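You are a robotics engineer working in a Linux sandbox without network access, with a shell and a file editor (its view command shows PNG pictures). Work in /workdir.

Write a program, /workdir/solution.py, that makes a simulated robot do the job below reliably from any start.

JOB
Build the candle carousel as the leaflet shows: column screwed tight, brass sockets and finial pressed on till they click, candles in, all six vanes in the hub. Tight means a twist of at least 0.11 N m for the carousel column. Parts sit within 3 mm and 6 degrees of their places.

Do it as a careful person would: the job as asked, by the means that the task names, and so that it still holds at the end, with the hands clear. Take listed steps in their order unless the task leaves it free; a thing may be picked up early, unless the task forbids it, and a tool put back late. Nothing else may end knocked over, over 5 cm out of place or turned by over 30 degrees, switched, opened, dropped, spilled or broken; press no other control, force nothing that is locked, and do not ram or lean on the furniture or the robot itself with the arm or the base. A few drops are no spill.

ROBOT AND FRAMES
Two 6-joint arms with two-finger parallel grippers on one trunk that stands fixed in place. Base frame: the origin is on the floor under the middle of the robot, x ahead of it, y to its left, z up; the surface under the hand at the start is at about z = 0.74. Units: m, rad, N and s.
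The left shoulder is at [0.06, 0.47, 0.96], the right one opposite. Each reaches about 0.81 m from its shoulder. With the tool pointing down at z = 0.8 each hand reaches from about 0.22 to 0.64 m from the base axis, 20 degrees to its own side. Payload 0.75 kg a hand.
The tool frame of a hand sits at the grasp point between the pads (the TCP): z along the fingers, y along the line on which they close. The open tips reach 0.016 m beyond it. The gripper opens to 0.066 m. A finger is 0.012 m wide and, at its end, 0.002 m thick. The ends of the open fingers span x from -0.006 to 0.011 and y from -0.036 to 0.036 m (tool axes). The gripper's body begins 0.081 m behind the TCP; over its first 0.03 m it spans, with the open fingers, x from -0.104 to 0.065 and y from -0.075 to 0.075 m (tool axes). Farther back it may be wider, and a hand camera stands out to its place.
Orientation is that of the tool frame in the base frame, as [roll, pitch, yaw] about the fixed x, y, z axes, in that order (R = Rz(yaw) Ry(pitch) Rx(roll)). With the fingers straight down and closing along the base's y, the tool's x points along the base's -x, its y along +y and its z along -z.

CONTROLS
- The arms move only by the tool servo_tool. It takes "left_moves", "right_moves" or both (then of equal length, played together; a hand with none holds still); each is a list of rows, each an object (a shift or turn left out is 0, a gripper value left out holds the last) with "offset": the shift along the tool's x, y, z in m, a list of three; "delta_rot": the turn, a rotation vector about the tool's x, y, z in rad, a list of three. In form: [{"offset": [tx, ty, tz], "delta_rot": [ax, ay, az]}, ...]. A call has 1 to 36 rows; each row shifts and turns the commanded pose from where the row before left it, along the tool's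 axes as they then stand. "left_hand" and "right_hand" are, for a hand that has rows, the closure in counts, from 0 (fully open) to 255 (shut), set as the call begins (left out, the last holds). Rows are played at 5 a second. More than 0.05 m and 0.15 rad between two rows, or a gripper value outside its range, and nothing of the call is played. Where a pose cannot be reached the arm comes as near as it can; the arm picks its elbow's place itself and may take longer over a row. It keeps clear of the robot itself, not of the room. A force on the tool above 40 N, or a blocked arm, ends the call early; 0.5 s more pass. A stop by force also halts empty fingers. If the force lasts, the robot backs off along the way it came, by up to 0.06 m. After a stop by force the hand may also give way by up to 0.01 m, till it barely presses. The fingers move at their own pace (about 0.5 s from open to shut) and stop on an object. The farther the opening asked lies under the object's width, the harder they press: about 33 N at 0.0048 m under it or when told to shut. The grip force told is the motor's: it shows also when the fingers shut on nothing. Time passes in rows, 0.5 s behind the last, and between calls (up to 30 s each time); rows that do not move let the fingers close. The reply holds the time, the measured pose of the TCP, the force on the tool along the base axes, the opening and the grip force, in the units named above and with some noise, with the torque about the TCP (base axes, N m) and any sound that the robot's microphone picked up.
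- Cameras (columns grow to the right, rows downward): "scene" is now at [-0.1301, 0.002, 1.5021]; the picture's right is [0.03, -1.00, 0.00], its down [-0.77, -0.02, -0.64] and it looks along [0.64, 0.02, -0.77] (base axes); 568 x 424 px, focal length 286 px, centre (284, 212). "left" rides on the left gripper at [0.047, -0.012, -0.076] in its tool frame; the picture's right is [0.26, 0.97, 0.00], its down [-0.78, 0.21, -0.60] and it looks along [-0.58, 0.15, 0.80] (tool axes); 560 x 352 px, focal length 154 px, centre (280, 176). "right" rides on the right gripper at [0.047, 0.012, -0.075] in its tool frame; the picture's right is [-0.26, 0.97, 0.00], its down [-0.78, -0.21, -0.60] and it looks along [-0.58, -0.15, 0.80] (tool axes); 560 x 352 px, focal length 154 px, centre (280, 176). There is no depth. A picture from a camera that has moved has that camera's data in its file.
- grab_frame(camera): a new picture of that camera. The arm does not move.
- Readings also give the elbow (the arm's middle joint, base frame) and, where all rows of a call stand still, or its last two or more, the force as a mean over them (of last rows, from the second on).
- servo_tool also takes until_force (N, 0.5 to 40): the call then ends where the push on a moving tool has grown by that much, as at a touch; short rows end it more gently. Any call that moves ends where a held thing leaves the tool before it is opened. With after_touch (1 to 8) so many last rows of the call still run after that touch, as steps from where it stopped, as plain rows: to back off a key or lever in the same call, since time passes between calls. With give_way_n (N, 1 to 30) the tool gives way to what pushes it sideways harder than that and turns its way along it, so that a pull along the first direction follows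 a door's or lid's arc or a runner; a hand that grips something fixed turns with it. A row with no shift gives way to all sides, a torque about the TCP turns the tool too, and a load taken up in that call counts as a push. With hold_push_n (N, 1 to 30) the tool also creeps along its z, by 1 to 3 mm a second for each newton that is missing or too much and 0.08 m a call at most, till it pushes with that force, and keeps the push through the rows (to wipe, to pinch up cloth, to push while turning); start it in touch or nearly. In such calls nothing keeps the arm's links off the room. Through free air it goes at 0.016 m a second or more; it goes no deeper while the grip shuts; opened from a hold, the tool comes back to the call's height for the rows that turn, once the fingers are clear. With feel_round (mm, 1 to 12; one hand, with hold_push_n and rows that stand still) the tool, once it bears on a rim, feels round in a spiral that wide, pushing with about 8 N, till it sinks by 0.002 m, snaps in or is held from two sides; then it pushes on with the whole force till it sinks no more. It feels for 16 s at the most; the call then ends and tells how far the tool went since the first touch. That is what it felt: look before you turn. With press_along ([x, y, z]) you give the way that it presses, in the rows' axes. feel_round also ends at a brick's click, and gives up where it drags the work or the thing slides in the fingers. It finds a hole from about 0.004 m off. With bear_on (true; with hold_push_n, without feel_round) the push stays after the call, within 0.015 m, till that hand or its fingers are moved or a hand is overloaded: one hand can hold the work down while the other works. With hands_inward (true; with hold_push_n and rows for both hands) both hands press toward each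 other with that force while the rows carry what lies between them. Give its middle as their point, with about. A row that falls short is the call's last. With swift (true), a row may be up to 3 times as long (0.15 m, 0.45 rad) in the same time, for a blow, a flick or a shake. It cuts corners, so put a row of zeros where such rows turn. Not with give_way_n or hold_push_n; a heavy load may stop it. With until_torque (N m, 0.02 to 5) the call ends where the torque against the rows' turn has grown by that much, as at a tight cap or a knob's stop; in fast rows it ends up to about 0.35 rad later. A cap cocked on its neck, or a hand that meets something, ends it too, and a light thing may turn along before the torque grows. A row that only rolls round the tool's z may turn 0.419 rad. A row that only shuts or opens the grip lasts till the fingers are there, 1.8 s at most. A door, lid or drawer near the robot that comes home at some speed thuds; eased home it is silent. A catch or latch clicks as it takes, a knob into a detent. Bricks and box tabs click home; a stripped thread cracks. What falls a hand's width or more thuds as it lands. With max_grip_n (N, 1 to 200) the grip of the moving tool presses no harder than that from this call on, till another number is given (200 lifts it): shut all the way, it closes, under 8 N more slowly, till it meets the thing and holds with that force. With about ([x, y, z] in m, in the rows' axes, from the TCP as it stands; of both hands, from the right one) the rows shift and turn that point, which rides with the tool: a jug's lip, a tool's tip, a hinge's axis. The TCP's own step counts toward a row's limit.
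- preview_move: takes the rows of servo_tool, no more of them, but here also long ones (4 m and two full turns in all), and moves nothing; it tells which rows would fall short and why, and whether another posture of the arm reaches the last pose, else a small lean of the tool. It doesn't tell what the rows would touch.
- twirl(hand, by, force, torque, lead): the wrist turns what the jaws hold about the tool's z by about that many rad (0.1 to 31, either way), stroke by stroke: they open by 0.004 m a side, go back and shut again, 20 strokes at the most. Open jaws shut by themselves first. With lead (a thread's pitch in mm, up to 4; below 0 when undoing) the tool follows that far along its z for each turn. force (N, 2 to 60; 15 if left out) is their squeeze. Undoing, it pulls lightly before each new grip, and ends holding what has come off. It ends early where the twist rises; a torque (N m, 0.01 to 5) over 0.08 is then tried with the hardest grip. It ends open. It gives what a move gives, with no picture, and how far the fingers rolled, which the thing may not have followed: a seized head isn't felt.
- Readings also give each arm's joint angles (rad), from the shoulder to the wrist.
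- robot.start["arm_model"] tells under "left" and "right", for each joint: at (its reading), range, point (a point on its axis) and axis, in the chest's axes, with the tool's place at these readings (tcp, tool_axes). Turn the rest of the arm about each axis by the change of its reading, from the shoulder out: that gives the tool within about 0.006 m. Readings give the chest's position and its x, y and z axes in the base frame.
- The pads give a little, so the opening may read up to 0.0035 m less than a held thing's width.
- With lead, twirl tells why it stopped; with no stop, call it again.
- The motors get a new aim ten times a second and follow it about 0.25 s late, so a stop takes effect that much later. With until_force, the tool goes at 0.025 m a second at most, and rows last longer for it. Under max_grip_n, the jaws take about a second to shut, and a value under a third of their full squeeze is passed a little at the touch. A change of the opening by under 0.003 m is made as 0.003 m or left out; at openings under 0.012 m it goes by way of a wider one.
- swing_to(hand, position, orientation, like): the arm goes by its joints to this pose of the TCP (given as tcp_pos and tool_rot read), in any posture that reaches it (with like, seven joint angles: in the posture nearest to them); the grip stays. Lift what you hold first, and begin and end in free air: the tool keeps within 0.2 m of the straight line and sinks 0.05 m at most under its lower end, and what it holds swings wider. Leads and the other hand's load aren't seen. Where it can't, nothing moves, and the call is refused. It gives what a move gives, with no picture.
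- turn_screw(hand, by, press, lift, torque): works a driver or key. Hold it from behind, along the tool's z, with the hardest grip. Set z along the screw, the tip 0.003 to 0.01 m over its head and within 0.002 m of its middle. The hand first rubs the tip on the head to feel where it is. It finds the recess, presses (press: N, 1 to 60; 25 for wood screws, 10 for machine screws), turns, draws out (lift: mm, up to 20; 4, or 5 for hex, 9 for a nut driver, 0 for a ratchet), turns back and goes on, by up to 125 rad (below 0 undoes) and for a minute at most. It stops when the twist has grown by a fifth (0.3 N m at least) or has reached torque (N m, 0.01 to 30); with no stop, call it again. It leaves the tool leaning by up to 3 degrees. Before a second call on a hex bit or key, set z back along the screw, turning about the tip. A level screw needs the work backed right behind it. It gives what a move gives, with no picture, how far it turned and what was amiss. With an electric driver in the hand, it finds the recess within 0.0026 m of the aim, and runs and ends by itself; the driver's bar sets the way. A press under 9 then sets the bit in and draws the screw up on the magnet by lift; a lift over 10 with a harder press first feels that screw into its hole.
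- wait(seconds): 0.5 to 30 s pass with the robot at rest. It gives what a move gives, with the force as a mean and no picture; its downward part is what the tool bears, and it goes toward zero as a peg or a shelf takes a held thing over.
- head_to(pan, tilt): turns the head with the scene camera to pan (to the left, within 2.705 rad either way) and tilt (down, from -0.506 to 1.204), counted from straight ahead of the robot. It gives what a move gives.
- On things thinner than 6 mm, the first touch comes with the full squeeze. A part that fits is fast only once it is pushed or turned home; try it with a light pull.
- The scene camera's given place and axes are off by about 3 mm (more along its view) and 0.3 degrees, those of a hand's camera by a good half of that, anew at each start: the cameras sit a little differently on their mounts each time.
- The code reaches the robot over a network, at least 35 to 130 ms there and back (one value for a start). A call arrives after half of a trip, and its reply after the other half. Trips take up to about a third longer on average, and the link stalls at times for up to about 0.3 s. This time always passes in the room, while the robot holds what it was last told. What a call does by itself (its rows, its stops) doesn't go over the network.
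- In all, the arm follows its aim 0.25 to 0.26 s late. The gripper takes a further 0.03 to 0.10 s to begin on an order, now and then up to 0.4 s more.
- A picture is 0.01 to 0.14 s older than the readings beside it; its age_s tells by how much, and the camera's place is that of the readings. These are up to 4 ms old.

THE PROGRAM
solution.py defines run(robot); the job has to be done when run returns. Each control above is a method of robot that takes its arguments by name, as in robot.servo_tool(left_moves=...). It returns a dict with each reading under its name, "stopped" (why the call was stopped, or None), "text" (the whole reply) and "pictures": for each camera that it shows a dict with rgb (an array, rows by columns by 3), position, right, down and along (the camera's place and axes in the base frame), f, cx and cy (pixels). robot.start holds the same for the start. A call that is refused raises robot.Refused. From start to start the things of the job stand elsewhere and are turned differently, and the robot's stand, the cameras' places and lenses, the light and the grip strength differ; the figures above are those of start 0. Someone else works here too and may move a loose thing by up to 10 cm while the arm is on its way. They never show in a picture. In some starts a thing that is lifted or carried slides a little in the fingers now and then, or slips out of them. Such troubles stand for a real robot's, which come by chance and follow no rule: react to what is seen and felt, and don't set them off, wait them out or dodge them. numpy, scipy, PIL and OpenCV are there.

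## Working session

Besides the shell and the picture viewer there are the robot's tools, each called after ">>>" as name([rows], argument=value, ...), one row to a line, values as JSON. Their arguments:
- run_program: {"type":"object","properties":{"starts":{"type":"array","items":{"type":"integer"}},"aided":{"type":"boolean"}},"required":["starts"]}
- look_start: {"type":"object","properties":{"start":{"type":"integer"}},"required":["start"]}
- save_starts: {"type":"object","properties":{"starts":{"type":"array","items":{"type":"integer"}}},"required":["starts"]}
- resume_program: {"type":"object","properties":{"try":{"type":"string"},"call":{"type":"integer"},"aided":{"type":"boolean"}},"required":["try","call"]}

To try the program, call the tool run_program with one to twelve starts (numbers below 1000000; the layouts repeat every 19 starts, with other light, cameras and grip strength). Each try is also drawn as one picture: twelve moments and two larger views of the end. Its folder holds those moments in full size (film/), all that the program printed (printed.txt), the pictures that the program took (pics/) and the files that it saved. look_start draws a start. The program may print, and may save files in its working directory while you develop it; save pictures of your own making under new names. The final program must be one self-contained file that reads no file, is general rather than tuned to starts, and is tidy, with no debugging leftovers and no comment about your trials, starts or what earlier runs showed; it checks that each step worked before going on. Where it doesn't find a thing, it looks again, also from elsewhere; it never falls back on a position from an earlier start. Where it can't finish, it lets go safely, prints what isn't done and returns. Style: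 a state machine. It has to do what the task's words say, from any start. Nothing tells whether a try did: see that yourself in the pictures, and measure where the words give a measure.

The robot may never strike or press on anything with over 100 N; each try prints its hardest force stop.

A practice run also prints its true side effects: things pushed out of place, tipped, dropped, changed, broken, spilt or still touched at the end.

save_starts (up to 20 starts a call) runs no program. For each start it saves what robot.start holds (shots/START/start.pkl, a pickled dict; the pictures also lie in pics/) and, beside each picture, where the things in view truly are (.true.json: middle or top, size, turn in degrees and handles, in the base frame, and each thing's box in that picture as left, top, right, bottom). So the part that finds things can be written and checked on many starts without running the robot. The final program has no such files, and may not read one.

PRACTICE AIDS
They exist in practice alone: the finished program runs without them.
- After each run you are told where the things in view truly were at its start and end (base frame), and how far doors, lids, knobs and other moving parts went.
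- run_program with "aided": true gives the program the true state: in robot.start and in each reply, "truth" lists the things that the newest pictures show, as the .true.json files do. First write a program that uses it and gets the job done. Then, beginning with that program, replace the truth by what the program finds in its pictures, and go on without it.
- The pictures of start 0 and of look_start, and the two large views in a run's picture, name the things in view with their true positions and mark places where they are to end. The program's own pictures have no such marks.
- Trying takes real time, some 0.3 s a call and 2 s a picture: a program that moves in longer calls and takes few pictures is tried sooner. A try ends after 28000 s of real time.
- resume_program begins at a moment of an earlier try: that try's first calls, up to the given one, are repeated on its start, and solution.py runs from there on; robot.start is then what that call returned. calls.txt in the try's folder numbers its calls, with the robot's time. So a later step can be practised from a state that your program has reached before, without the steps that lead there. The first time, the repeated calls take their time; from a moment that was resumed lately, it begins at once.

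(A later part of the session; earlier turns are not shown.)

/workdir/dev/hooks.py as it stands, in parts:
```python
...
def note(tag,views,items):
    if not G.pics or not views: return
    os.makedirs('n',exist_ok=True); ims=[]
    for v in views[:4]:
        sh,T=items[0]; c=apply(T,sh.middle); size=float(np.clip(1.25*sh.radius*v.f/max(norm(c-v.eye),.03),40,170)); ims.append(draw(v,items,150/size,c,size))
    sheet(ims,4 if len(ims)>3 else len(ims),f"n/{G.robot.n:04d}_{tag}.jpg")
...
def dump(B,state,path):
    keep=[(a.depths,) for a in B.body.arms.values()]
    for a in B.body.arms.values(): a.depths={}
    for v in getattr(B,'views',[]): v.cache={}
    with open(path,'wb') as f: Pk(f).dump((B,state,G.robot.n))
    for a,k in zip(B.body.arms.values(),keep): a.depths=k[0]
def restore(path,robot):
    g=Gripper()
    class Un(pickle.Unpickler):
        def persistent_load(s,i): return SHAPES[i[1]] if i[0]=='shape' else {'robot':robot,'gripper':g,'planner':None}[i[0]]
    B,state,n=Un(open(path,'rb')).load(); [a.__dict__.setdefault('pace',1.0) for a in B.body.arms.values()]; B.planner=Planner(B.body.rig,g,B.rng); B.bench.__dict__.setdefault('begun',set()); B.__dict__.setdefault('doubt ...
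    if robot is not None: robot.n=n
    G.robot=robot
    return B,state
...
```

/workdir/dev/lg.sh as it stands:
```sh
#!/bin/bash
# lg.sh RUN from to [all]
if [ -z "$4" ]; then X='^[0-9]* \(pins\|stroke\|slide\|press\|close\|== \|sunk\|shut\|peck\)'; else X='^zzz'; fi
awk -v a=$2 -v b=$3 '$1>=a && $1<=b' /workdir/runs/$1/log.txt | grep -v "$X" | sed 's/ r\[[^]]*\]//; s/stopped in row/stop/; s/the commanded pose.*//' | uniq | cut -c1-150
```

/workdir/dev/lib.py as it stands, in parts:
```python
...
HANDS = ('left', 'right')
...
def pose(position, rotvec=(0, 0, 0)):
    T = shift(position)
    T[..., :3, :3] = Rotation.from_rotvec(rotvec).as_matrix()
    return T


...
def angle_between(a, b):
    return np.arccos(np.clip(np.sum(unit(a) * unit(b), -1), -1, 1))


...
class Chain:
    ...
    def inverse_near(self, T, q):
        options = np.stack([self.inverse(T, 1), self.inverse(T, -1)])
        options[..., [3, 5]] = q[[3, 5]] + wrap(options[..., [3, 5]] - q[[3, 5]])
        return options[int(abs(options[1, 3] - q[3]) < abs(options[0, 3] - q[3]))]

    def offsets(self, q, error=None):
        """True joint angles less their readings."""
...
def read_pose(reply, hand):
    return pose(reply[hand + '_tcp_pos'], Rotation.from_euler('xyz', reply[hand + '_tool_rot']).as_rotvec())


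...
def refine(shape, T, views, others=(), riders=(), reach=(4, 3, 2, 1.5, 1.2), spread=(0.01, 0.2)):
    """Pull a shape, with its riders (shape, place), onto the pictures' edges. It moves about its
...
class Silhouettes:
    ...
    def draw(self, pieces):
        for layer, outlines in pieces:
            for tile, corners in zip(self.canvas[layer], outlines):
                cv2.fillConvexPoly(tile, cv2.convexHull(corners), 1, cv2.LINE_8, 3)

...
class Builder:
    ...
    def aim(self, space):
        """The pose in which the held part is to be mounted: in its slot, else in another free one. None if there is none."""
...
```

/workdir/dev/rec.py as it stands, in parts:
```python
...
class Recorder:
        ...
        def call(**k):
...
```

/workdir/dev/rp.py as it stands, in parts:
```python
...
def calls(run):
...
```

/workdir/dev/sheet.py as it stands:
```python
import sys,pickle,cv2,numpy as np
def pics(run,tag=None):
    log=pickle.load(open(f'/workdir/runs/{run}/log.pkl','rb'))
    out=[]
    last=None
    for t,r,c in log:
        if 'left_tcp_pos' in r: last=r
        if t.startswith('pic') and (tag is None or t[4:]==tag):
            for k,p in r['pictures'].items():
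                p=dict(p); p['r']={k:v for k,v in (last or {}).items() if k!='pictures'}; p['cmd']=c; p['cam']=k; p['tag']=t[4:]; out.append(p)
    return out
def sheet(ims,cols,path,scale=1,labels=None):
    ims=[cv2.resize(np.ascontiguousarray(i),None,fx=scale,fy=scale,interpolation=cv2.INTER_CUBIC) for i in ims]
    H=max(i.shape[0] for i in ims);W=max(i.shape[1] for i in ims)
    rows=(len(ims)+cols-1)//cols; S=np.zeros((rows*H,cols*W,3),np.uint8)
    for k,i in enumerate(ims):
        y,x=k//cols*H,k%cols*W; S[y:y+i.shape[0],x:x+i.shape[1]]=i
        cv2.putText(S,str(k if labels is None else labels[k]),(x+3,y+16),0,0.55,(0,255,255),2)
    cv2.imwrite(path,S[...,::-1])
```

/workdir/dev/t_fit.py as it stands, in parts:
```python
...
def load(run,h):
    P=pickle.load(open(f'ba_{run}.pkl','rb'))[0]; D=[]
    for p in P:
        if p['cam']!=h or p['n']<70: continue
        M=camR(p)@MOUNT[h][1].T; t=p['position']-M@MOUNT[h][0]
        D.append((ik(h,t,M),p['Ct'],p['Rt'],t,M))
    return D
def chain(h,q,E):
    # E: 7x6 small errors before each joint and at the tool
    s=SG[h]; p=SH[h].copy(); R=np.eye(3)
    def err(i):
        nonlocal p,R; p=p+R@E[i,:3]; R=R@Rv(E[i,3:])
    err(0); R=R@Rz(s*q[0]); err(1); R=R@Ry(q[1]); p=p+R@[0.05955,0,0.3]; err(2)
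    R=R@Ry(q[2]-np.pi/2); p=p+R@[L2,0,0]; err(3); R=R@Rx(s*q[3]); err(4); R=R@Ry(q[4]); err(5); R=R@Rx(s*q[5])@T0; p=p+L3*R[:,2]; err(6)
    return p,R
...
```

```bash
cd /workdir/dev; cat > t_c2.py <<'E'
from ds import *
D=pickle.load(open('/tmp/cand.pkl','rb')); sh=SHAPES['candle']; ims=[]
for run,n,plan,held,lens,T,t in D:
    if (run[-2:],n) in [('27',672),('19',834),('27',1291),('34',686)]:
        f=lambda H:refine(sh,H,[lens],reach=(4,3,2,1.5,1.2),spread=(0.001,0.0001,0.001,0.003,0.02,0.003))
        a,b=f(held),f(plan); print(run,n,t['tilt'],[(round(x.score,2),deg(angle_between((T@x.T)[:3,2],EZ)),mm(x.T[:3,3])) for x in(a,b)])
        ims.append(draw(lens,[(sh,a.T),(sh,b.T)],5,None,60))
sheet(ims,2,'/workdir/v/a.png')
E
python3 t_c2.py
```

```text
038_start27 672 5 [(np.float64(0.78), np.float64(1.3), array([24.6, -0.2, 37.3])), (np.float64(0.67), np.float64(3.7), array([25.3, -0.1, 35.9]))]
038_start27 1291 2 [(np.float64(0.69), np.float64(0.9), array([17.6, -0.5, 42.5])), (np.float64(0.66), np.float64(2.7), array([18.5, -0.1, 41.3]))]
038_start19 834 3 [(np.float64(0.69), np.float64(1.0), array([16.9, -0.4, 41.7])), (np.float64(0.59), np.float64(4.0), array([19.5,  0.1, 40.5]))]
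038_start34 686 0 [(np.float64(0.64), np.float64(0.5), array([14.8,  0. , 41.4])), (np.float64(0.45), np.float64(2.7), array([17.9, -0.1, 40. ]))]
```

View /workdir/v/a.png

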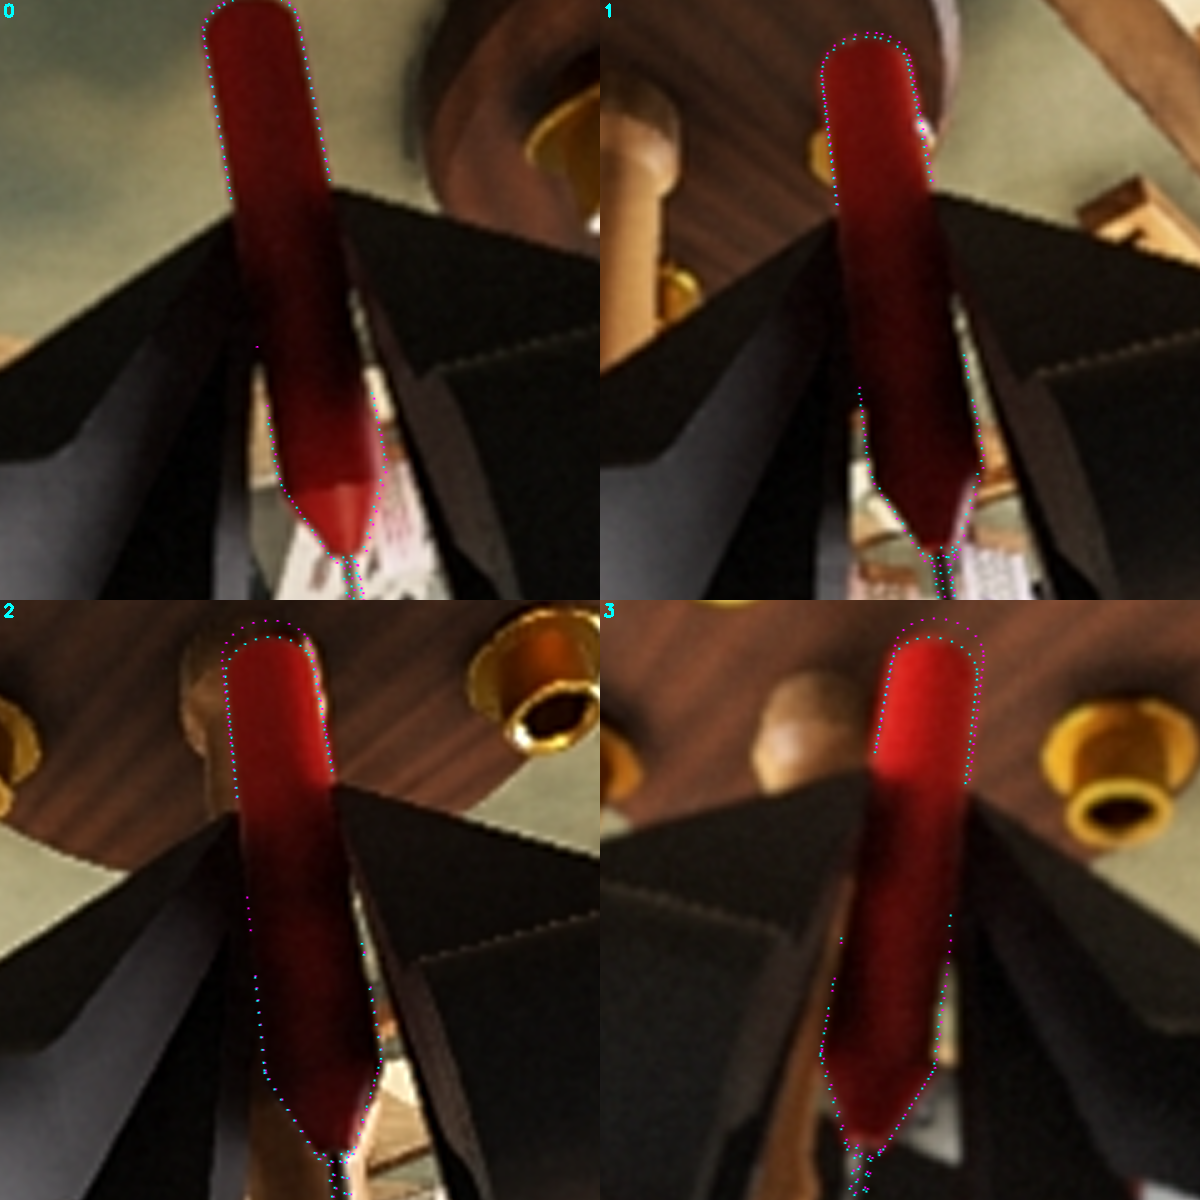

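```bash
cd /workdir/dev; cat > t_c3.py <<'E'
import glob,re,sys
kind=sys.argv[1]
for f in sorted(glob.glob('/workdir/runs/03[5-9]_*/log.txt')+glob.glob('/workdir/runs/04*/log.txt')):
    o=[];plan=None;p=[]
    for l in open(f):
        w=l.split()
        if len(w)<2: continue
        if w[1]=='plan': 
            if w[2]==kind: plan=re.findall(r'([LR]\d+)\(',l)
            else: plan=None
        if w[1]=='peck' and plan: p.append(l.split('tool')[-1].strip())
        if w[1]=='==' and w[2] in('release','set_down','check') and p: o.append(f"{plan[-1]}:{len(p)}{'x' if w[2]=='set_down' else ''}"); p=[]
    if o: print(f.split('/')[-2],*o)
E
python3 t_c3.py candle; python3 t_c3.py vane; python3 t_c3.py hub;  python3 t_c3.py column
```

```text
036_start20 R0:1 R0:1 R0:1 R0:1
036_start25 R0:1 R0:2 R0:1 R0:1
036_start33 R0:1 R0:1 R0:1
038_start19 R30:10 L30:3 L15:3 L30:5
038_start21 R0:1 R0:1 R0:1 R0:1
038_start24 R0:1 R0:1 R0:1 R0:1
038_start27 R45:14x R45:2 L15:15x L0:1 R30:2 L15:1
038_start29 R0:1 R0:1 R0:1 R0:1
038_start34 L30:3 R45:15x L15:4 L30:1 L0:1
036_start20 R3:4 R7:3 R3:1 R7:5x R3:1 R3:2 R3:1
036_start23 L7:1 L3:1 L3:1 L3:1 L3:10x
036_start25 R27:3 R7:1
036_start26 R7:2 R3:1 R3:3 R27:1 R7:1 R17:5x
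036_start28 R3:1 R7:1 R3:1 R7:10x R3:2 R3:10x R3:1 R3:1
036_start31 R7:1 R3:1 R3:1 R7:1 R3:3
037_start31 R3:1
038_start19 L3:1 L3:1 L3:1 L3:2 L3:4 L3:2
038_start21 R7:1 R7:1 L33:1 R7:15x R7:10x
038_start24 R3:1 R17:15x R17:3 L43:2 R13:1 R17:1 R8:5x
038_start27 L17:1 L3:1 L3:1 L3:4 L3:2 L13:1
038_start29 R7:3 L23:3 R3:1 R3:4 R7:15x
038_start34 L7:1 L3:1 L3:1 L3:2 L3:1 L23:3
036_start20 R0:4
036_start23 L15:3
036_start25 R0:4
036_start26 R15:1
036_start28 R15:2
036_start31 R0:1
038_start19 L0:1
038_start21 R0:4
038_start24 R0:12
038_start27 L0:1
038_start29 R30:2
038_start34 L30:2
036_start20 R60:1
036_start23 L45:3
036_start25 R45:2
036_start26 L45:1
036_start28 R45:4
036_start30 R45:15x R45:5x R60:10x
036_start31 L60:3
036_start33 L45:1
038_start19 R45:1
038_start21 L45:1
038_start24 R45:1
038_start27 R45:2
038_start29 R45:1
038_start32 R45:1
038_start34 R45:2
```

```bash
cd /workdir/dev; ./lg.sh 038_start21 1000 1420 all | grep -v '== \|close\|refit\|shut\|audit' | cut -c1-130 | head -120
```

```text
1008 held 0.4 52 d[0.2 0.1 -0.8] w 8.9 TRUE d[-6.2 1.3 -1.1] tilt 1/2 yaw 0/-1
1010 held 0.56 51 d[-0.2 0.  0.3] w 8.9 TRUE d[-5.3 2.7 0.7] tilt 29/30 yaw 101/101
1014 down [-2.2 -0. -0.5]
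1017 plan vane 1.9 w9.8 R28@[-85 21]t30(0.9) R7(0.2)
1026 plan vane 0.8 w9.8 R28@[-85 21]t30(-0.1) R7(0.2)
1045 held 0.66 45 d[1.1 -0.3 -3.3] w 8.9 TRUE d[-6.9 2.6 -1.5] tilt 29/30 yaw 100/100
1051 held 0.62 45 d[0.1 0. 0.1] w 8.9 TRUE d[-6.6 2.1 -0.8] tilt 2/3 yaw -54/-54
1051 built hub 0.62 211 d[1.6 0.6 0.8] TRUE d[-6.9 2.2 0.2] tilt 2/0 yaw 5/-114
1068 peck [0. 0.] [-0.8 -1.2 14.1] tool [-0.5 -1.4 0.1]
1070 held 0.64 44 d[0. -0. 0.] w 8.9 TRUE d[-6.6 2. -1.3] tilt 2/3 yaw -55/-55
1070 spin 0.58 87 d[-0.1 -0. -0.2] TRUE d[-6.8 2.3 0.4] tilt 2/0 yaw -5/-124
1080 peck [0. 0.2] [-0.7 0.7 14.7] tool [1. -0.3 -0.1]
1082 held 0.64 44 d[0.1 0. 0.1] w 8.9 TRUE d[-6.4 1.8 -1.1] tilt 2/3 yaw -64/-64
1082 spin 0.61 87 d[-0.  0.3 0.1] TRUE d[-6.8 1.9 0.1] tilt 2/0 yaw -9/-128
1091 peck [0.5 -0.2] [0.9 -0.1 15.3] tool [-0.5 0.8 0.1]
1093 held 0.58 44 d[0.1 -0.  0.1] w 8.9 TRUE d[-6.8 1.3 -0.8] tilt 2/3 yaw -68/-68
1093 spin 0.64 82 d[0.1 0.1 -0.1] TRUE d[-6.9 2.1 0.3] tilt 2/0 yaw -10/-130
1108 peck [0.8 -1.2] [1.4 -3.4 15.7] tool [-3.7 0.1 0.5]
1110 held 0.57 44 d[0. -0. -0.] w 8.9 TRUE d[-7.  1.6 -0.9] tilt 2/3 yaw -70/-70
1110 spin 0.64 81 d[0.1 -0.1 -0. ] TRUE d[-7.  2.3 0.2] tilt 2/0 yaw -10/-130
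1113 peck [0.8 -1.2] [-0. -1.7 15.7] tool [-1.6 -0.6 0.2]
1115 held 0.6 44 d[0.1 -0. -0. ] w 8.9 TRUE d[-6.8 1.3 -0.5] tilt 2/3 yaw -70/-70
1115 spin 0.66 79 d[0.1 -0.  0.2] TRUE d[-7.  2.2 0. ] tilt 2/0 yaw -11/-130
1122 held 0.51 44 d[0.2 0. 0.2] w 8.9 TRUE d[-6.9 1.2 -1.1] tilt 2/3 yaw -70/-70
1122 built hub 0.61 217 d[0.1 -0.2 0.6] TRUE d[-7.  2.4 0.4] tilt 2/0 yaw -11/-130
1134 peck [0. 0.] [-0.5 -0.1 15.8] tool [0.1 -0.5 -0. ]
1136 held 0.6 44 d[-0. -0. 0.] w 8.9 TRUE d[-7.  1.4 -1.3] tilt 2/3 yaw -70/-70
1136 spin 0.65 81 d[-0.1 0.1 0.1] TRUE d[-6.9 2.3 0.3] tilt 2/0 yaw -12/-131
1141 peck [0.5 -0.5] [-0. -1.1 14.9] tool [-1.1 -0.4 0.1]
1143 held 0.6 44 d[-0. -0. 0.] w 8.9 TRUE d[-6.8 1.5 -0.9] tilt 3/3 yaw -71/-71
1143 spin 0.6 90 d[-0.4 -0.4 -0.6] TRUE d[-6.6 2.8 1. ] tilt 1/0 yaw -18/-138
1149 peck [0. 1.] [-0.7 0.4 15.6] tool [0.6 -0.6 -0.1]
1151 held 0.61 47 d[-0. -0.  0.1] w 8.9 TRUE d[-7.5 1.7 -0.3] tilt 2/3 yaw -78/-78
1151 spin 0.63 82 d[-0.1 0.1 0.1] TRUE d[-6.9 2.3 0.3] tilt 2/0 yaw -21/-140
1156 peck [0.8 0.5] [2.1 -1.4 15.1] tool [-1.7 1.8 0.2]
1158 held 0.59 45 d[-0.2 -0. -0. ] w 8.9 TRUE d[-6.6 2. -1. ] tilt 3/3 yaw -80/-80
1158 spin 0.69 81 d[-0.1 0.4 0.1] TRUE d[-6.9 2.  0.3] tilt 2/0 yaw -23/-142
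1163 peck [0.8 0.5] [0.4 -0.3 16.1] tool [-0.3 0.4 0. ]
1165 held 0.58 45 d[-0. -0.  0.1] w 8.9 TRUE d[-6.7 1.2 -0.8] tilt 2/3 yaw -82/-82
1165 spin 0.68 81 d[0.1 0.2 0.4] TRUE d[-7.1 2.2 -0. ] tilt 2/0 yaw -23/-142
1172 held 0.54 47 d[-0.1 0.  0.3] w 8.9 TRUE d[-6.9 1.9 -0.2] tilt 2/3 yaw -82/-82
1172 built hub 0.65 198 d[-0.  0.2 0.7] TRUE d[-7.  2.2 0.4] tilt 2/0 yaw -23/-142
1186 peck [0. 0.] [-0.8 -0.7 14.3] tool [-0.5 -0.9 0.1]
1188 held 0.6 47 d[0.2 -0.  0.2] w 8.9 TRUE d[-6.5 0.9 -0.7] tilt 3/3 yaw -82/-82
1188 spin 0.67 83 d[0.2 0.2 0.2] TRUE d[-7.2 2.  0.2] tilt 2/0 yaw -24/-144
1200 peck [0.2 0.5] [-1.2 -0.2 15.8] tool [-0.1 -1.2 0. ]
1202 held 0.59 47 d[0.2 -0.  0.1] w 8.9 TRUE d[-6.9 1.6 -0.6] tilt 2/3 yaw -84/-84
1202 spin 0.62 86 d[0.1 0.2 0.2] TRUE d[-7.1 2.1 1.2] tilt 3/0 yaw -28/-148
1217 peck [0.2 0.5] [-1.1 -1.2 15.7] tool [-1.2 -1.1 0.2]
1219 held 0.58 48 d[0.1 -0.  0.1] w 8.9 TRUE d[-7.4 1.5 -0.3] tilt 2/3 yaw -88/-88
1219 spin 0.65 81 d[0.2 -0.1 0.1] TRUE d[-7.2 2.4 1.3] tilt 3/0 yaw -30/-150
1228 peck [0.2 0.5] [0. -0.1 15. ] tool [-0.1 0.  0. ]
1230 held 0.58 47 d[0.2 -0.  0.2] w 8.9 TRUE d[-7.4 1.3 -0.1] tilt 2/3 yaw -90/-90
1230 spin 0.69 81 d[-0. -0.1 0.2] TRUE d[-7.  2.3 1.1] tilt 3/0 yaw -31/-150
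1235 peck [0. 1.2] [-0.6 1.1 15.5] tool [1.1 -0.6 -0.1]
1237 held 0.57 47 d[0.2 -0.  0.1] w 8.9 TRUE d[-7.  1.7 -0. ] tilt 2/3 yaw -91/-91
1237 spin 0.66 83 d[0.3 0.1 0.2] TRUE d[-7.3 2.1 1.1] tilt 3/0 yaw -31/-151
1240 held 0.62 46 d[-0.2 -0.1 0.1] w 8.9 TRUE d[-6.  2.1 -1.3] tilt 30/30 yaw 68/68
1245 down [-0.1 -4.6 1.3]
1248 plan vane 1.8 w9.8 R28@[-126 -44]t30(0.9) R7(0.2)
1254 plan vane 0.8 w9.8 R28@[-126 -43]t30(-0.1) R7(0.2)
1273 held 0.64 45 d[0.8 -0.4 -1.7] w 8.9 TRUE d[-6.2 2.6 -0.5] tilt 30/30 yaw 69/69
1279 held 0.63 45 d[0. -0. -0.1] w 8.9 TRUE d[-7.8 2.2 -0.6] tilt 3/3 yaw 149/149
1279 built hub 0.65 198 d[0.4 -0.2 0.8] TRUE d[-7.4 2.4 1.2] tilt 2/0 yaw -31/-151
1288 peck [0. 0.] [-1.5 -0.9 12.8] tool [-0.8 1.6 0.1]
1290 held 0.68 45 d[0.4 -0.  0. ] w 8.9 TRUE d[-7.8 2.3 -0.2] tilt 4/3 yaw 149/149
1290 spin 0.64 89 d[0.1 -0.2 -1. ] TRUE d[-7.4 2.6 1.2] tilt 2/0 yaw -24/-144
1297 peck [0.2 0. ] [-0.5 -0.8 12. ] tool [-0.1 0.9 0. ]
1299 held 0.64 45 d[0.2 -0.  0.2] w 8.9 TRUE d[-8.6 2.6 -0.5] tilt 4/3 yaw 156/156
1299 spin 0.68 93 d[-0.3 -0.6 2.9] TRUE d[-7.1 2.1 2.3] tilt 2/0 yaw -21/-140
1308 peck [0.2 0.2] [-1.1 -1.1 12. ] tool [-0.7 1.5 0.1]
1310 held 0.66 44 d[0.3 -0. -0. ] w 8.9 TRUE d[-8.5 2.3 -0.8] tilt 4/3 yaw 160/160
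1310 spin 0.59 95 d[-0.5 0. -1.1] TRUE d[-6.9 2.4 1.3] tilt 1/0 yaw -8/-128
1325 peck [0.5 0.2] [-0.1 -1.8 11.9] tool [0.2 1.8 -0. ]
1327 held 0.63 44 d[0.4 -0.  0. ] w 8.9 TRUE d[-8.3 2.3 -1. ] tilt 4/3 yaw 171/171
1327 spin 0.59 93 d[-0.1 0.1 -0.9] TRUE d[-7.3 2.4 1.2] tilt 2/0 yaw 2/-118
1342 peck [0.2 0.5] [0. -1.7 16.4] tool [-0.  1.7 0. ]
1344 held 0.63 44 d[0. 0. 0.1] w 8.9 TRUE d[-7.9 2. -0.5] tilt 4/3 yaw -178/-178
1344 spin 0.67 88 d[-0.4 0.5 -1.8] TRUE d[-6.9 2.  3. ] tilt 2/0 yaw 1/-119
1351 held 0.62 44 d[-0.4 -0.  0. ] w 8.9 TRUE d[-8.  2.1 0.1] tilt 4/3 yaw -179/-179
1351 built hub 0.55 240 d[0.2 0.7 0. ] TRUE d[-7.6 1.8 2. ] tilt 2/0 yaw 1/-120
1367 peck [0. 0.] [-1.2 -2.7 13.1] tool [-1.3 3.  0.1]
1369 held 0.57 44 d[0.2 -0. -0.2] w 8.9 TRUE d[-8.2 2.2 0. ] tilt 4/4 yaw -180/-180
1369 spin 0.23 103 d[0.7 -1.3 -0.7] TRUE d[-8.3 3.1 1.7] tilt 2/0 yaw 4/-122
1376 peck [0. 0.] [-0.8 -1. 14. ] tool [-0.9 1.1 0.1]
1378 held 0.56 44 d[-0.1 -0.  0. ] w 8.9 TRUE d[-7.8 1.9 0.1] tilt 4/3 yaw -180/-180
1378 spin 0.23 94 d[0.7 0. -1.1] TRUE d[-8.3 1.8 3.1] tilt 2/0 yaw 4/-119
1383 peck [0.2 0.2] [-1.1 -0.9 13.7] tool [-1.3 1.  0.2]
1385 held 0.58 44 d[-0. -0. 0.] w 8.9 TRUE d[-8.  2.5 -0.6] tilt 4/3 yaw -179/-179
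1385 spin 0.2 96 d[0.9 -0.1 -0.6] TRUE d[-8.5 1.9 1.6] tilt 2/0 yaw 5/-119
1395 peck [0.5 0.2] [0.3 -2.1 12.7] tool [0.3 2.3 -0. ]
1397 held 0.6 44 d[0. -0. 0.] w 8.9 TRUE d[-8.2 2.2 -0.3] tilt 4/3 yaw -179/-179
1397 spin 0.2 93 d[1.2 0.5 -0.3] TRUE d[-8.8 1.3 1.3] tilt 2/0 yaw 6/-119
1406 peck [0.5 0.2] [0.2 -1.2 12.2] tool [0.2 1.4 -0. ]
1408 held 0.61 44 d[0.2 0. -0.1] w 8.9 TRUE d[-8.3 1.6 0.1] tilt 4/3 yaw -180/-180
1408 spin 0.23 97 d[1.1 0.5 -0.2] TRUE d[-8.7 1.3 1.2] tilt 2/0 yaw 4/-122
1415 held 0.62 44 d[-0.3 -0. -0.1] w 8.9 TRUE d[-7.6 1.8 0.3] tilt 3/2 yaw -180/-180
1415 built hub 0.29 186 d[1.4 1.1 0.5] TRUE d[-8.9 0.7 0.5] tilt 2/0 yaw 4/-114
```

```bash
cd /workdir/dev; cat > vv.py <<'E'
"""vv.py RUN size scale call... : crops of the hand pictures at these calls around the fingertips"""
import sys,pickle,cv2,numpy as np
from sheet import sheet
run=sys.argv[1]; S=int(sys.argv[2]); K=float(sys.argv[3]); want=[int(a) for a in sys.argv[4:]]
f=open(f'/workdir/runs/{run}/calls.pkl','rb'); i=-1; ims=[]
while i<max(want):
    n,k,r=pickle.load(f); i+=1
    if i in want and n=='grab_frame':
        im=r['pictures'][k['camera']]['rgb']
        if im.ndim<3: im=cv2.imdecode(im,1)
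        if S: im=im[max(0,150-S):150+S,280-S:280+S]
        ims.append(cv2.resize(im,None,fx=K,fy=K,interpolation=cv2.INTER_CUBIC))
sheet(ims,min(len(ims),max(1,1250//ims[0].shape[1])),'/workdir/v/a.png')
E
python3 vv.py 038_start21 60 5 1136 1165 1290 1378; cat pk.py tr.py fc.py
```

```text
"""pk.py RUN a b: lead point vs slot per call (state from the checkpoint after)"""
from hooks import *
import glob
run=sys.argv[1]; a,b=map(int,sys.argv[2:4]); i=0
ck=sorted(glob.glob(f'/workdir/runs/{run}/s/*mount.pkl')); 
c=[c for c in ck if int(os.path.basename(c)[:4])<=a][-1] if len(sys.argv)<5 else [c for c in ck if int(os.path.basename(c)[:4])>=b][0]
B,_=restore(c,None); arm=B.arm; F=FITTING[B.slot.kind]; q0=None; aim=None; h=arm.hand
with open(f'/workdir/runs/{run}/calls.pkl','rb') as f:
    while i<=b:
        n,k,r=pickle.load(f)
        if isinstance(r,dict) and 'left_tcp_pos' in r:
            if i==0: aim=read_pose(r,h)
            elif n=='swing_to' and k['hand']==h: aim=pose(k['position'],Rotation.from_euler('xyz',k['orientation']).as_rotvec())
            elif h+'_moves' in k:
                for row in k[h+'_moves']: aim=aim@pose(row['offset'],row.get('delta_rot',[0,0,0]))
                if r['stopped']: aim=read_pose(r,h)
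            if i>=a:
                arm.note(r); q=arm.q; qa=arm.chain.inverse_near(aim,arm.readings); qa=qa+arm.chain.offsets(qa)
                print(i,mm(apply(arm.T@arm.load[1],F.lead)-apply(B.slot.T,F.lead)),'dq',mm(q-q0).round().astype(int) if q0 is not None else q.round(2),'lag',mm(qa-q).round().astype(int),np.round(arm.force).astype(int)); q0=q
        i+=1
print(mm(arm.play))
"""tr.py RUN name a b [thr]: true changes of things (matched by nearness)"""
import sys,pickle,numpy as np
run,name=sys.argv[1:3]; a,b=(int(x) for x in sys.argv[3:5]) if len(sys.argv)>3 else (0,10**9)
seen={}; i=0; thr=float(sys.argv[5]) if len(sys.argv)>5 else 1.5
with open(f'/workdir/runs/{run}/calls.pkl','rb') as f:
    while i<=b:
        try: n,k,r=pickle.load(f)
        except Exception: break
        if isinstance(r,dict):
            for t in r.get('truth') or []:
                if name in t['name']:
                    v=np.r_[np.array(t['centre'])*1000,t['tilt'],t['yaw'] if t['name'].split()[-1] in('foot','hub','vane') else 0]
                    L=seen.setdefault(t['name'],[])
                    if not L or min(abs(v-o).max() for o in L)>thr:
                        L.append(v)
                        if a<=i: print(i,t['name'],v.round(1))
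        i+=1
"""fc.py RUN a b: forces etc per call"""
import sys,pickle,numpy as np
run=sys.argv[1]; a,b=map(int,sys.argv[2:4]); i=0
with open(f'/workdir/runs/{run}/calls.pkl','rb') as f:
    while i<=b:
        try: n,k,r=pickle.load(f)
        except Exception: break
        if i>=a and isinstance(r,dict) and 'left_tcp_pos' in r:
            h=k.get('hand') or ('left' if 'left_moves' in k else 'right')
            print(i,n[:5],h[0],len(k.get(h+'_moves',[])),r['t'],(np.array(r[h+'_tcp_pos'])*1000).round().astype(int),np.round(r[h+'_ft_force']).astype(int),round(r[h+'_gripper_width']*1000,1),r[h+'_grip_force'],{x:y for x,y in k.items() if not x.endswith('moves') and n=='servo_tool'} or '',(r['stopped'] or '')[:60])
        i+=1
```

View /workdir/v/a.png

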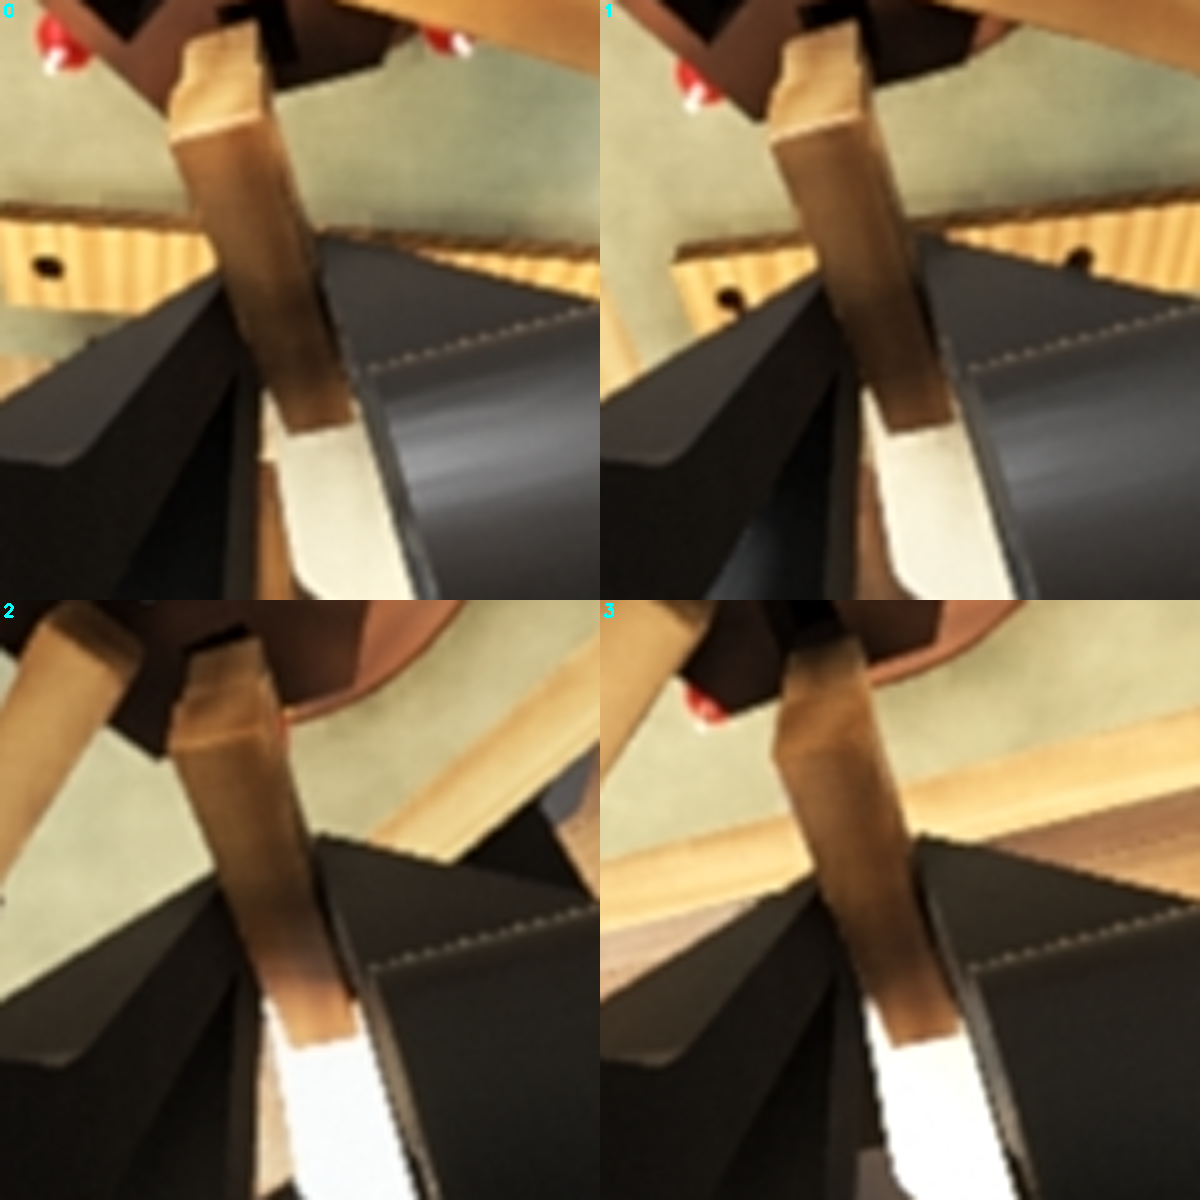

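```bash
cd /workdir/dev; python3 pk.py 038_start21 1123 1165 | cut -c1-120; python3 pk.py 038_start21 1280 1345 | cut -c1-120
```

```text
1123 [-0.6  0.8 40.7] dq [ 0.73  0.49  1.14 -0.12  1.57  1.96] lag [ -1 -50   8   3  -6   0] [6 7 1]
1124 [-1.9  0.1 19.7] dq [ -1  -4  76   3 -79   4] lag [  0 -17  -2   0  -1   5] [3 2 2]
1125 [ 0.5 -1.6 19. ] dq [-5  0  3 -1 -6  3] lag [ -3 -12   2   2  -5   2] [1 1 2]
1126 [-0.4 -0.9 17.2] dq [ 2  0  6  0 -6  1] lag [  2 -12  -1   0  -3  -1] [2 2 2]
1127 [-0.5 -0.6 17.2] dq [ 0  0  1  2 -1  0] lag [ -1 -29   4  -2  -7  -1] [1 2 0]
1128 [-0.5 -0.6 17.2] dq [0 0 0 0 0 0] lag [ -4 -29   4   0  -8   0] [2 2 0]
1129 [-0.5 -0.6 17.2] dq [0 0 0 0 0 0] lag [ -5 -29   5   0 -10  -1] [1 2 0]
1130 [-0.5 -0.6 17.2] dq [0 0 0 0 0 0] lag [ -5 -29   4   0 -11   0] [1 2 0]
1131 [ 1.2 -0.5 16.3] dq [ -2   0   3   0 -10  -1] lag [ -2 -29   2   0  -3   2] [4 4 1]
1132 [-1.1 -1.1 16.4] dq [  2   0   0  -1   8 -11] lag [  1 -29   4   1  -7   0] [ 0 -1 -1]
1133 [-0.  -0.1 15.7] dq [ 0  1  0  0 -6  7] lag [ -2 -30   4   0  -6   8] [4 4 1]
1134 [-0.3 -0.4 15.7] dq [-1 -1  2  1  0  1] lag [-1 -3  3 -1  0 -2] [1 1 1]
1135 [-3.3 -3.3 16.4] dq [ 3  0 -2 -6 22  4] lag [  1 -17  -6  -2  -3   4] [-3 -3 -2]
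1137 [-0.7 -1.6 16.2] dq [  0   1  -1  -1 -10  22] lag [ -5 -30   6   0 -12  -1] [0 0 0]
1138 [-0.7 -1.6 16.2] dq [0 0 0 0 0 0] lag [ -5 -30   5   0 -13   0] [0 1 0]
1139 [-0.7 -1.6 16.2] dq [0 0 0 0 0 0] lag [ -5 -30   5   0 -16   0] [1 1 0]
1140 [ 0.4 -1.1 16.2] dq [-1 -1  1  0 -6  0] lag [ -5 -29   4   1 -11   0] [1 2 0]
1141 [-0.1 -1.6 14.8] dq [ 0  0  5  1 -3 -1] lag [-1 -4  0 -1  3  1] [1 1 2]
1142 [-3.8 -3.2 15.1] dq [ 0  0 -1  4 18 -7] lag [ -3 -20  -6   1  -2  -2] [-2 -1 -1]
1144 [-3.3  0.1 14.8] dq [ 0  0  2 16 -2 94] lag [ -1 -45   3  -2  -6   8] [6 5 1]
1145 [-2.5 -0.1 14.7] dq [ 0  0  0 -1  0 17] lag [ -1 -47   5  -6  -8   6] [4 4 0]
1146 [-1.7 -0.5 15.1] dq [-2 -1  0  2 -1  4] lag [ -3 -47   4  -2  -7   4] [6 6 1]
1147 [-2.7  0.2 16.7] dq [ 2 -4  2  1 -1 -3] lag [  1 -45   4  -1  -9  -3] [6 5 1]
1148 [-1.9 -0.1 16.3] dq [  3   0   2 -11  -3   6] lag [  1 -29   3  -2  -7   3] [4 4 1]
1149 [-2.5 -0.5 15.5] dq [0 1 2 1 1 1] lag [-1 -5  3  0 -1 -1] [1 1 1]
1150 [-4.4 -2.8 15.4] dq [ 0  0  0 -3 14  0] lag [ -1 -20  -6  -3   2  -5] [-3 -2 -1]
1152 [-2.7 -1.3 14.9] dq [ -1  -1   3   2 -11  24] lag [  3 -43   1  -3  -6  10] [6 5 1]
1153 [-2.6 -1.2 15.5] dq [ 0 -2  2  2 -2 11] lag [ -1 -44   3  -2  -8   4] [5 4 0]
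1154 [-2.6 -1.2 15.5] dq [0 0 0 0 0 0] lag [ -1 -45   4   0 -11   7] [ 4  4 -1]
1155 [-1.1 -0.4 16. ] dq [ -2  -3   3   2 -10   3] lag [  1 -44   2  -3  -3   5] [6 6 0]
1156 [-0.3 -2.4 15. ] dq [-3  1  2 -3  1 -2] lag [ 2 -5  3  2 -1  2] [1 1 3]
1157 [-1.7 -5.5 19.3] dq [ -3   0 -14   1  29 -14] lag [  3 -13  -4  -2  -2   4] [-5 -4 -2]
1159 [-1.8 -2.3 18.1] dq [  6  -1   5   0 -11  42] lag [  5 -12  -1   0  -2   8] [2 1 2]
1160 [-1.8 -1.8 16.8] dq [ 1  0  4  0 -5 10] lag [  5 -13   0   0  -1   6] [2 2 2]
1161 [-2.4 -1.  17.1] dq [ 2  0 -1  0  1  2] lag [  4 -29   5   0  -6   6] [2 1 0]
1162 [-2.6 -0.7 17. ] dq [ 0  0  0  1 -2 -9] lag [ -1 -30   5  -1  -5   4] [3 3 1]
1163 [-2.6 -1.4 16. ] dq [-1  2 -1  0  3 -1] lag [ 0 -6  5  0 -2  1] [1 1 2]
1164 [-4.6 -3.6 16.1] dq [ 0 -1  2  0 12  4] lag [  0 -18  -7   0   4   8] [-2 -1 -1]
[[ -4.3 -41.2   5.4  -3.5  -3.5  -3.5]
 [  2.  -17.3   3.9   3.5   4.    3.5]]
1280 [ 0.4 -3.2 45.8] dq [ 0.8   0.47  1.15  0.09  1.54 -1.8 ] lag [ -1  -4 -16  -2   7  -3] [-4 -6 -3]
1281 [ 2.  -3.6 23.2] dq [ -1  11  58  -5 -69  -9] lag [-1 -6  4  4 -5  0] [1 1 2]
1282 [ 0.5 -2.2 19.7] dq [ 2  6  2  4 -3  1] lag [ 3 -5  0  8 -8 -1] [0 0 2]
1283 [ 0.8 -1.6 18.2] dq [ 0  3  0  0 -3  0] lag [  5  -7   3   0 -10   6] [-1 -1  1]
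1284 [ 0.5 -0.8 18.3] dq [ 2  1 -2  0  1  0] lag [  4  -8   5   0 -13   7] [0 0 2]
1285 [ 0.5 -0.8 18.3] dq [0 0 0 0 0 0] lag [  4  -6   2   0 -11   8] [0 0 2]
1286 [ 0.3 -0.2 17.9] dq [ 1  0  2  1 -4  1] lag [ 4 -6  1 -1 -9  8] [0 0 2]
1287 [-0.6 -1.4 14.2] dq [ 0  4  6  0 -1  0] lag [-1 -2 -4  0  2  0] [0 1 2]
1288 [-1.1 -1.1 12.9] dq [ 0  3 -1  1  1  0] lag [-2 -4  3 -1 -1 -1] [2 3 4]
1289 [-1.7 -1.6 15.8] dq [  1 -11   8  -2  -5   1] lag [ -3 -52   5   3  -2   0] [ 4  4 -1]
1291 [-0.5 -2.2 17.9] dq [  1  -5   2 -12   8 -92] lag [ -3 -47   1   0   2  -6] [ 4  4 -1]
1292 [-0.7 -1.6 17.9] dq [ -3   0   0   8   1 -22] lag [ -6 -30   2   4   0  -6] [3 3 0]
1293 [-0.2 -2.2 17.9] dq [-1  1 -2 -1  3  1] lag [ -5 -31   4   1  -8  -1] [3 3 1]
1294 [-0.4 -2.1 17.9] dq [0 0 0 0 0 0] lag [  2 -30   2   0  -7   0] [3 3 1]
1295 [-0.4 -2.  17.9] dq [0 0 0 0 0 0] lag [ -2 -30   2   0  -8  -6] [3 2 1]
1296 [-0.7 -2.5 12.8] dq [ 0  8  3  0 -2  0] lag [-2 -7 -1  0  2  1] [0 0 2]
1297 [-0.9 -2.5 12.1] dq [0 1 1 0 0 0] lag [-2 -5  2  0  0  0] [-2  0  3]
1298 [-1.1 -2.8 17.1] dq [ -2 -12   3   3   0  -6] lag [ -2 -51   1   4   0   4] [ 6  7 -2]
1300 [-0.2 -4.1 16. ] dq [ -3  -2   8  -2  -1 -57] lag [ -3 -28  -5   2   7  -2] [4 5 0]
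1301 [-0.5 -3.3 20. ] dq [ 4 -9  2 -5 -2 -4] lag [  1 -43   1   5  -6  -6] [5 5 0]
1302 [-0.4 -3.5 17.9] dq [ 1  1  5 -4 -6 -1] lag [ 2 -7 -3  3 -3  2] [ 0 -1  0]
1303 [-0.6 -3.7 17.7] dq [ 0 -1  2  0 -2  2] lag [-2 -7  0  7 -6 -2] [1 1 2]
1304 [-1.7 -3.  16.2] dq [ 0  0  5  6 -4  0] lag [ -2 -30  -3   3  -4  -7] [4 4 1]
1305 [-0.5 -3.2 15.5] dq [-1 -1  4 -2 -7 -3] lag [ -4 -29  -2   2  -3  -5] [3 4 1]
1306 [-0.6 -2.3 17. ] dq [ 2 -3 -1 -1 -2  0] lag [  1 -48   3   1  -5   0] [5 5 0]
1307 [-1.6 -3.6 13.3] dq [ 0  3  8  0 -3  0] lag [-1 -1 -6  0  4  0] [1 1 2]
1308 [-2.  -3.9 12.1] dq [ 1  2  1 -2  1  1] lag [-3 -3  2  2 -1  0] [1 1 5]
1309 [-3.2 -6.5 13.4] dq [-6  0 -5  9 19 -7] lag [ -2 -15 -19   3  10   4] [-3 -2 -2]
1311 [-2.4 -7.6 20.3] dq [   3  -21   11  -24    9 -171] lag [  2 -36  -9   0   6  -4] [5 6 0]
1312 [-1.  -7.1 17.8] dq [ -1   1   7  -3 -12 -24] lag [-1 -6 -4  4 -1 -6] [2 2 2]
1313 [-2.3 -6.7 14.5] dq [ -3   0  11  11 -10  -9] lag [-6 -8 -9  5  3 -7] [1 2 2]
1314 [-1.7 -6.7 15.6] dq [-1 -4  3  0 -4 -4] lag [  0 -48   0   0  -4  -3] [4 4 0]
1315 [-1.5 -6.5 16. ] dq [ 0 -1  1  0 -2  0] lag [  3 -48   1   0  -5   0] [5 5 0]
1316 [-0.8 -5.9 15.4] dq [ 1  0  2 -3 -6 -1] lag [  2 -31   1   3  -2   1] [5 4 1]
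1317 [-1.1 -6.1 15.4] dq [0 0 0 0 2 0] lag [ -2 -50   2   6  -2   0] [ 2  3 -1]
1318 [-1.5 -5.3 17.4] dq [ 0 -6  4  4 -6  0] lag [ -2 -45  -2   3   1   0] [6 6 1]
1319 [ 0.2 -7.6 16.5] dq [-6  1  1  0  1 -4] lag [  0 -31   1   0   0  -3] [4 4 1]
1320 [-1.5 -8.5 16.2] dq [  2  14 -22  -2  33   6] lag [  5  -6 -12   2   3   2] [-5 -5 -1]
1321 [-1.9 -6.3 16.7] dq [ 6  0 -1 -4 -5  2] lag [  1 -30   3   4  -7  -1] [2 2 1]
1322 [-0.9 -6.4 16.1] dq [-1  0  2 -2 -4 -2] lag [ -1 -30   0   2  -4   2] [4 4 1]
1323 [-1.6 -6.1 17.1] dq [  0  -9  12   2 -12   2] lag [ -2 -40  -9   5   6   3] [6 6 0]
1324 [-1.9 -7.7 13.4] dq [-2  5  5  1  0 -1] lag [ 1 -3 -3 -1  1  1] [0 1 2]
1325 [-1.8 -7.7 12. ] dq [ 0  3  0  0 -1  0] lag [-2 -4  3  1  1  0] [1 2 6]
1326 [-2.9 -9.5 17.7] dq [ -7   0 -20  12  34  -4] lag [ -2 -11 -12   1   4  -3] [-4 -4 -2]
1328 [-2.8 -8.7 17.9] dq [   1    1   -2  -14   14 -156] lag [ -3 -32   5   0  -1  -8] [3 3 0]
1329 [-1.7 -9.4 17.8] dq [ -4   0   1   0   0 -34] lag [ -2 -30   2   0   0  -3] [ 2  2 -1]
1330 [-2.7 -8.3 18. ] dq [0 0 0 6 0 0] lag [ -2 -30   2   3  -6   0] [2 3 0]
1331 [-0.9 -9.7 17. ] dq [-4  0  3 -2 -4 -4] lag [ -1 -10  -1   2  -2   4] [1 2 1]
1332 [-2.3 -9.6 15.7] dq [ 3 -1  6 -3 -2 -7] lag [  3 -29  -4   3   3   1] [4 4 1]
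1333 [-3.2 -8.9 20.2] dq [  0 -11   4   5  -3   3] lag [ -2 -41  -1   3  -7   8] [6 5 1]
1334 [-4.2 -9.8 17. ] dq [  0  -1  13   0 -10   6] lag [ -2  -3 -10   0  -2   6] [1 1 1]
1335 [ -4.2 -10.7  13.8] dq [-1  0 10 -1 -9  3] lag [ -4 -30  -8   1  -5  -3] [5 5 1]
1336 [ -4.8 -10.8  16.2] dq [ 0  0 -8  1 12 -6] lag [ -1   5 -29  -1  14  -1] [-4 -4 -2]
1337 [ -4.  -10.2  13.2] dq [  0  -2  13  -1 -20   0] lag [ -2 -28 -11   1   0   0] [4 4 2]
1338 [ -4.2 -10.4  17.3] dq [  1   8 -26  -2  31  11] lag [ -2   0 -16   2   2  -3] [-5 -5 -2]
1339 [ -2.8 -10.2  16.5] dq [-2  0  4 -1 -9 -6] lag [  0 -30  -1   1  -7  -3] [4 4 1]
1340 [-3.2 -9.4 15.6] dq [ 2  0  2 -1 -4  1] lag [  2 -30  -1   1  -8  -1] [4 4 1]
1341 [-1.6 -9.5 18.5] dq [ 0 -8  4 -5 -9  0] lag [ -1 -41  -2   5  -3  -5] [5 5 0]
1342 [ -2.5 -10.5  16.5] dq [ 0  2  4 -1  1 -1] lag [-2  0 -1  1 -1  1] [1 1 2]
1343 [ -3.8 -12.   21.2] dq [ -4   3 -21   7  34   0] lag [-6 -6 -8  7  0 -7] [-5 -4 -2]
1345 [ -4.5 -14.1  49.4] dq [ -3 -16 -68   2  87   6] lag [ -2 -43 -11   1   2   2] [ 1  2 -1]
[[ -5.  -49.3  -4.6  -3.5  -3.5  -3.5]
 [  2.  -11.3   9.    3.5   4.    3.5]]
```

```bash
cd /workdir/dev; cat > t_servo.py <<'E'
from hooks import *
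import glob
out=[]
for run in ['038_start19','038_start21','038_start24','038_start27','038_start29','038_start34','038_start32']:
    B,_=restore(sorted(glob.glob(f'/workdir/runs/{run}/s/*.pkl'))[0],None); aim={}; i=0; q0={}; a0={}
    with open(f'/workdir/runs/{run}/calls.pkl','rb') as f:
        while True:
            try: n,k,r=pickle.load(f)
            except Exception: break
            if isinstance(r,dict) and 'left_tcp_pos' in r:
                for h in HANDS:
                    arm=B.body.arms[h]; moved=True; rows=k.get(h+'_moves',[]) if isinstance(k,dict) else []
                    if i==0: aim[h]=read_pose(r,h)
                    elif n=='swing_to' and k['hand']==h: aim[h]=pose(k['position'],Rotation.from_euler('xyz',k['orientation']).as_rotvec())
                    elif rows:
                        for row in rows: aim[h]=aim[h]@pose(row['offset'],row.get('delta_rot',[0,0,0]))
                        if r['stopped']: aim[h]=read_pose(r,h)
                    else: moved=False
                    arm.note(r); q=arm.q; qa=arm.chain.inverse_near(aim[h],arm.readings); qa=qa+arm.chain.offsets(qa)
                    if moved and i: out.append(dict(run=int(run[-2:]),i=i,h=h,n=n,rows=len(rows),mv=sum('delta_rot' in x for x in rows),q0=q0[h],q=q,a=qa,a0=a0[h],F=arm.force,M=np.array(r[h+'_wrist_torque']),t=r['t'],text=r['text'] if len(r['text'])<0 else '',stopped=r['stopped']))
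                    q0[h]=q; a0[h]=qa
            i+=1
pickle.dump(out,open('/tmp/servo.pkl','wb')); print(len(out))
E
time python3 t_servo.py; cat plot.py; python3 -c "import matplotlib; print(matplotlib.__version__)"
```

```text
9481
import cv2,numpy as np
def plot(series,path,W=1500,H=190):
    """series: list of (title,[arrays])"""
    out=[]
    for title,ys in series:
        im=np.full((H,W,3),255,np.uint8); al=np.concatenate([np.asarray(y,float) for y in ys]); lo,hi=np.nanmin(al),np.nanmax(al); pad=(hi-lo)*.06+1e-9; lo-=pad; hi+=pad
        st=10**np.floor(np.log10((hi-lo)/2)); st*=5 if (hi-lo)/st>14 else (2 if (hi-lo)/st>8 else 1)
        for g in np.arange(np.ceil(lo/st)*st,hi,st):
            v=int(H-(g-lo)/(hi-lo)*H); cv2.line(im,(0,v),(W,v),(225,225,225)); cv2.putText(im,f'{g:.4g}',(0,v),0,.4,(0,0,0))
        for y,col in zip(ys,[(200,0,0),(0,0,220),(0,150,0),(150,0,150),(0,150,200),(80,80,80)]):
            p=np.c_[40+np.arange(len(y))/max(1,len(y)-1)*(W-50),H-(np.asarray(y,float)-lo)/(hi-lo)*H]; p=p[np.isfinite(p).all(1)].astype(np.int32)
            cv2.polylines(im,[p],False,col,1,cv2.LINE_AA)
            for q in p: cv2.circle(im,tuple(int(a) for a in q),2,col,-1)
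        cv2.putText(im,title,(60,14),0,.5,(0,0,0)); cv2.line(im,(0,H-1),(W,H-1),(0,0,0)); out.append(im)
    cv2.imwrite(path,np.vstack(out))
real	0m16.972s
user	0m15.685s
sys	0m1.127s
Traceback (most recent call last):
  File "<string>", line 1, in <module>
    import matplotlib; print(matplotlib.__version__)
    ^^^^^^^^^^^^^^^^^
ModuleNotFoundError: No module named 'matplotlib'
```

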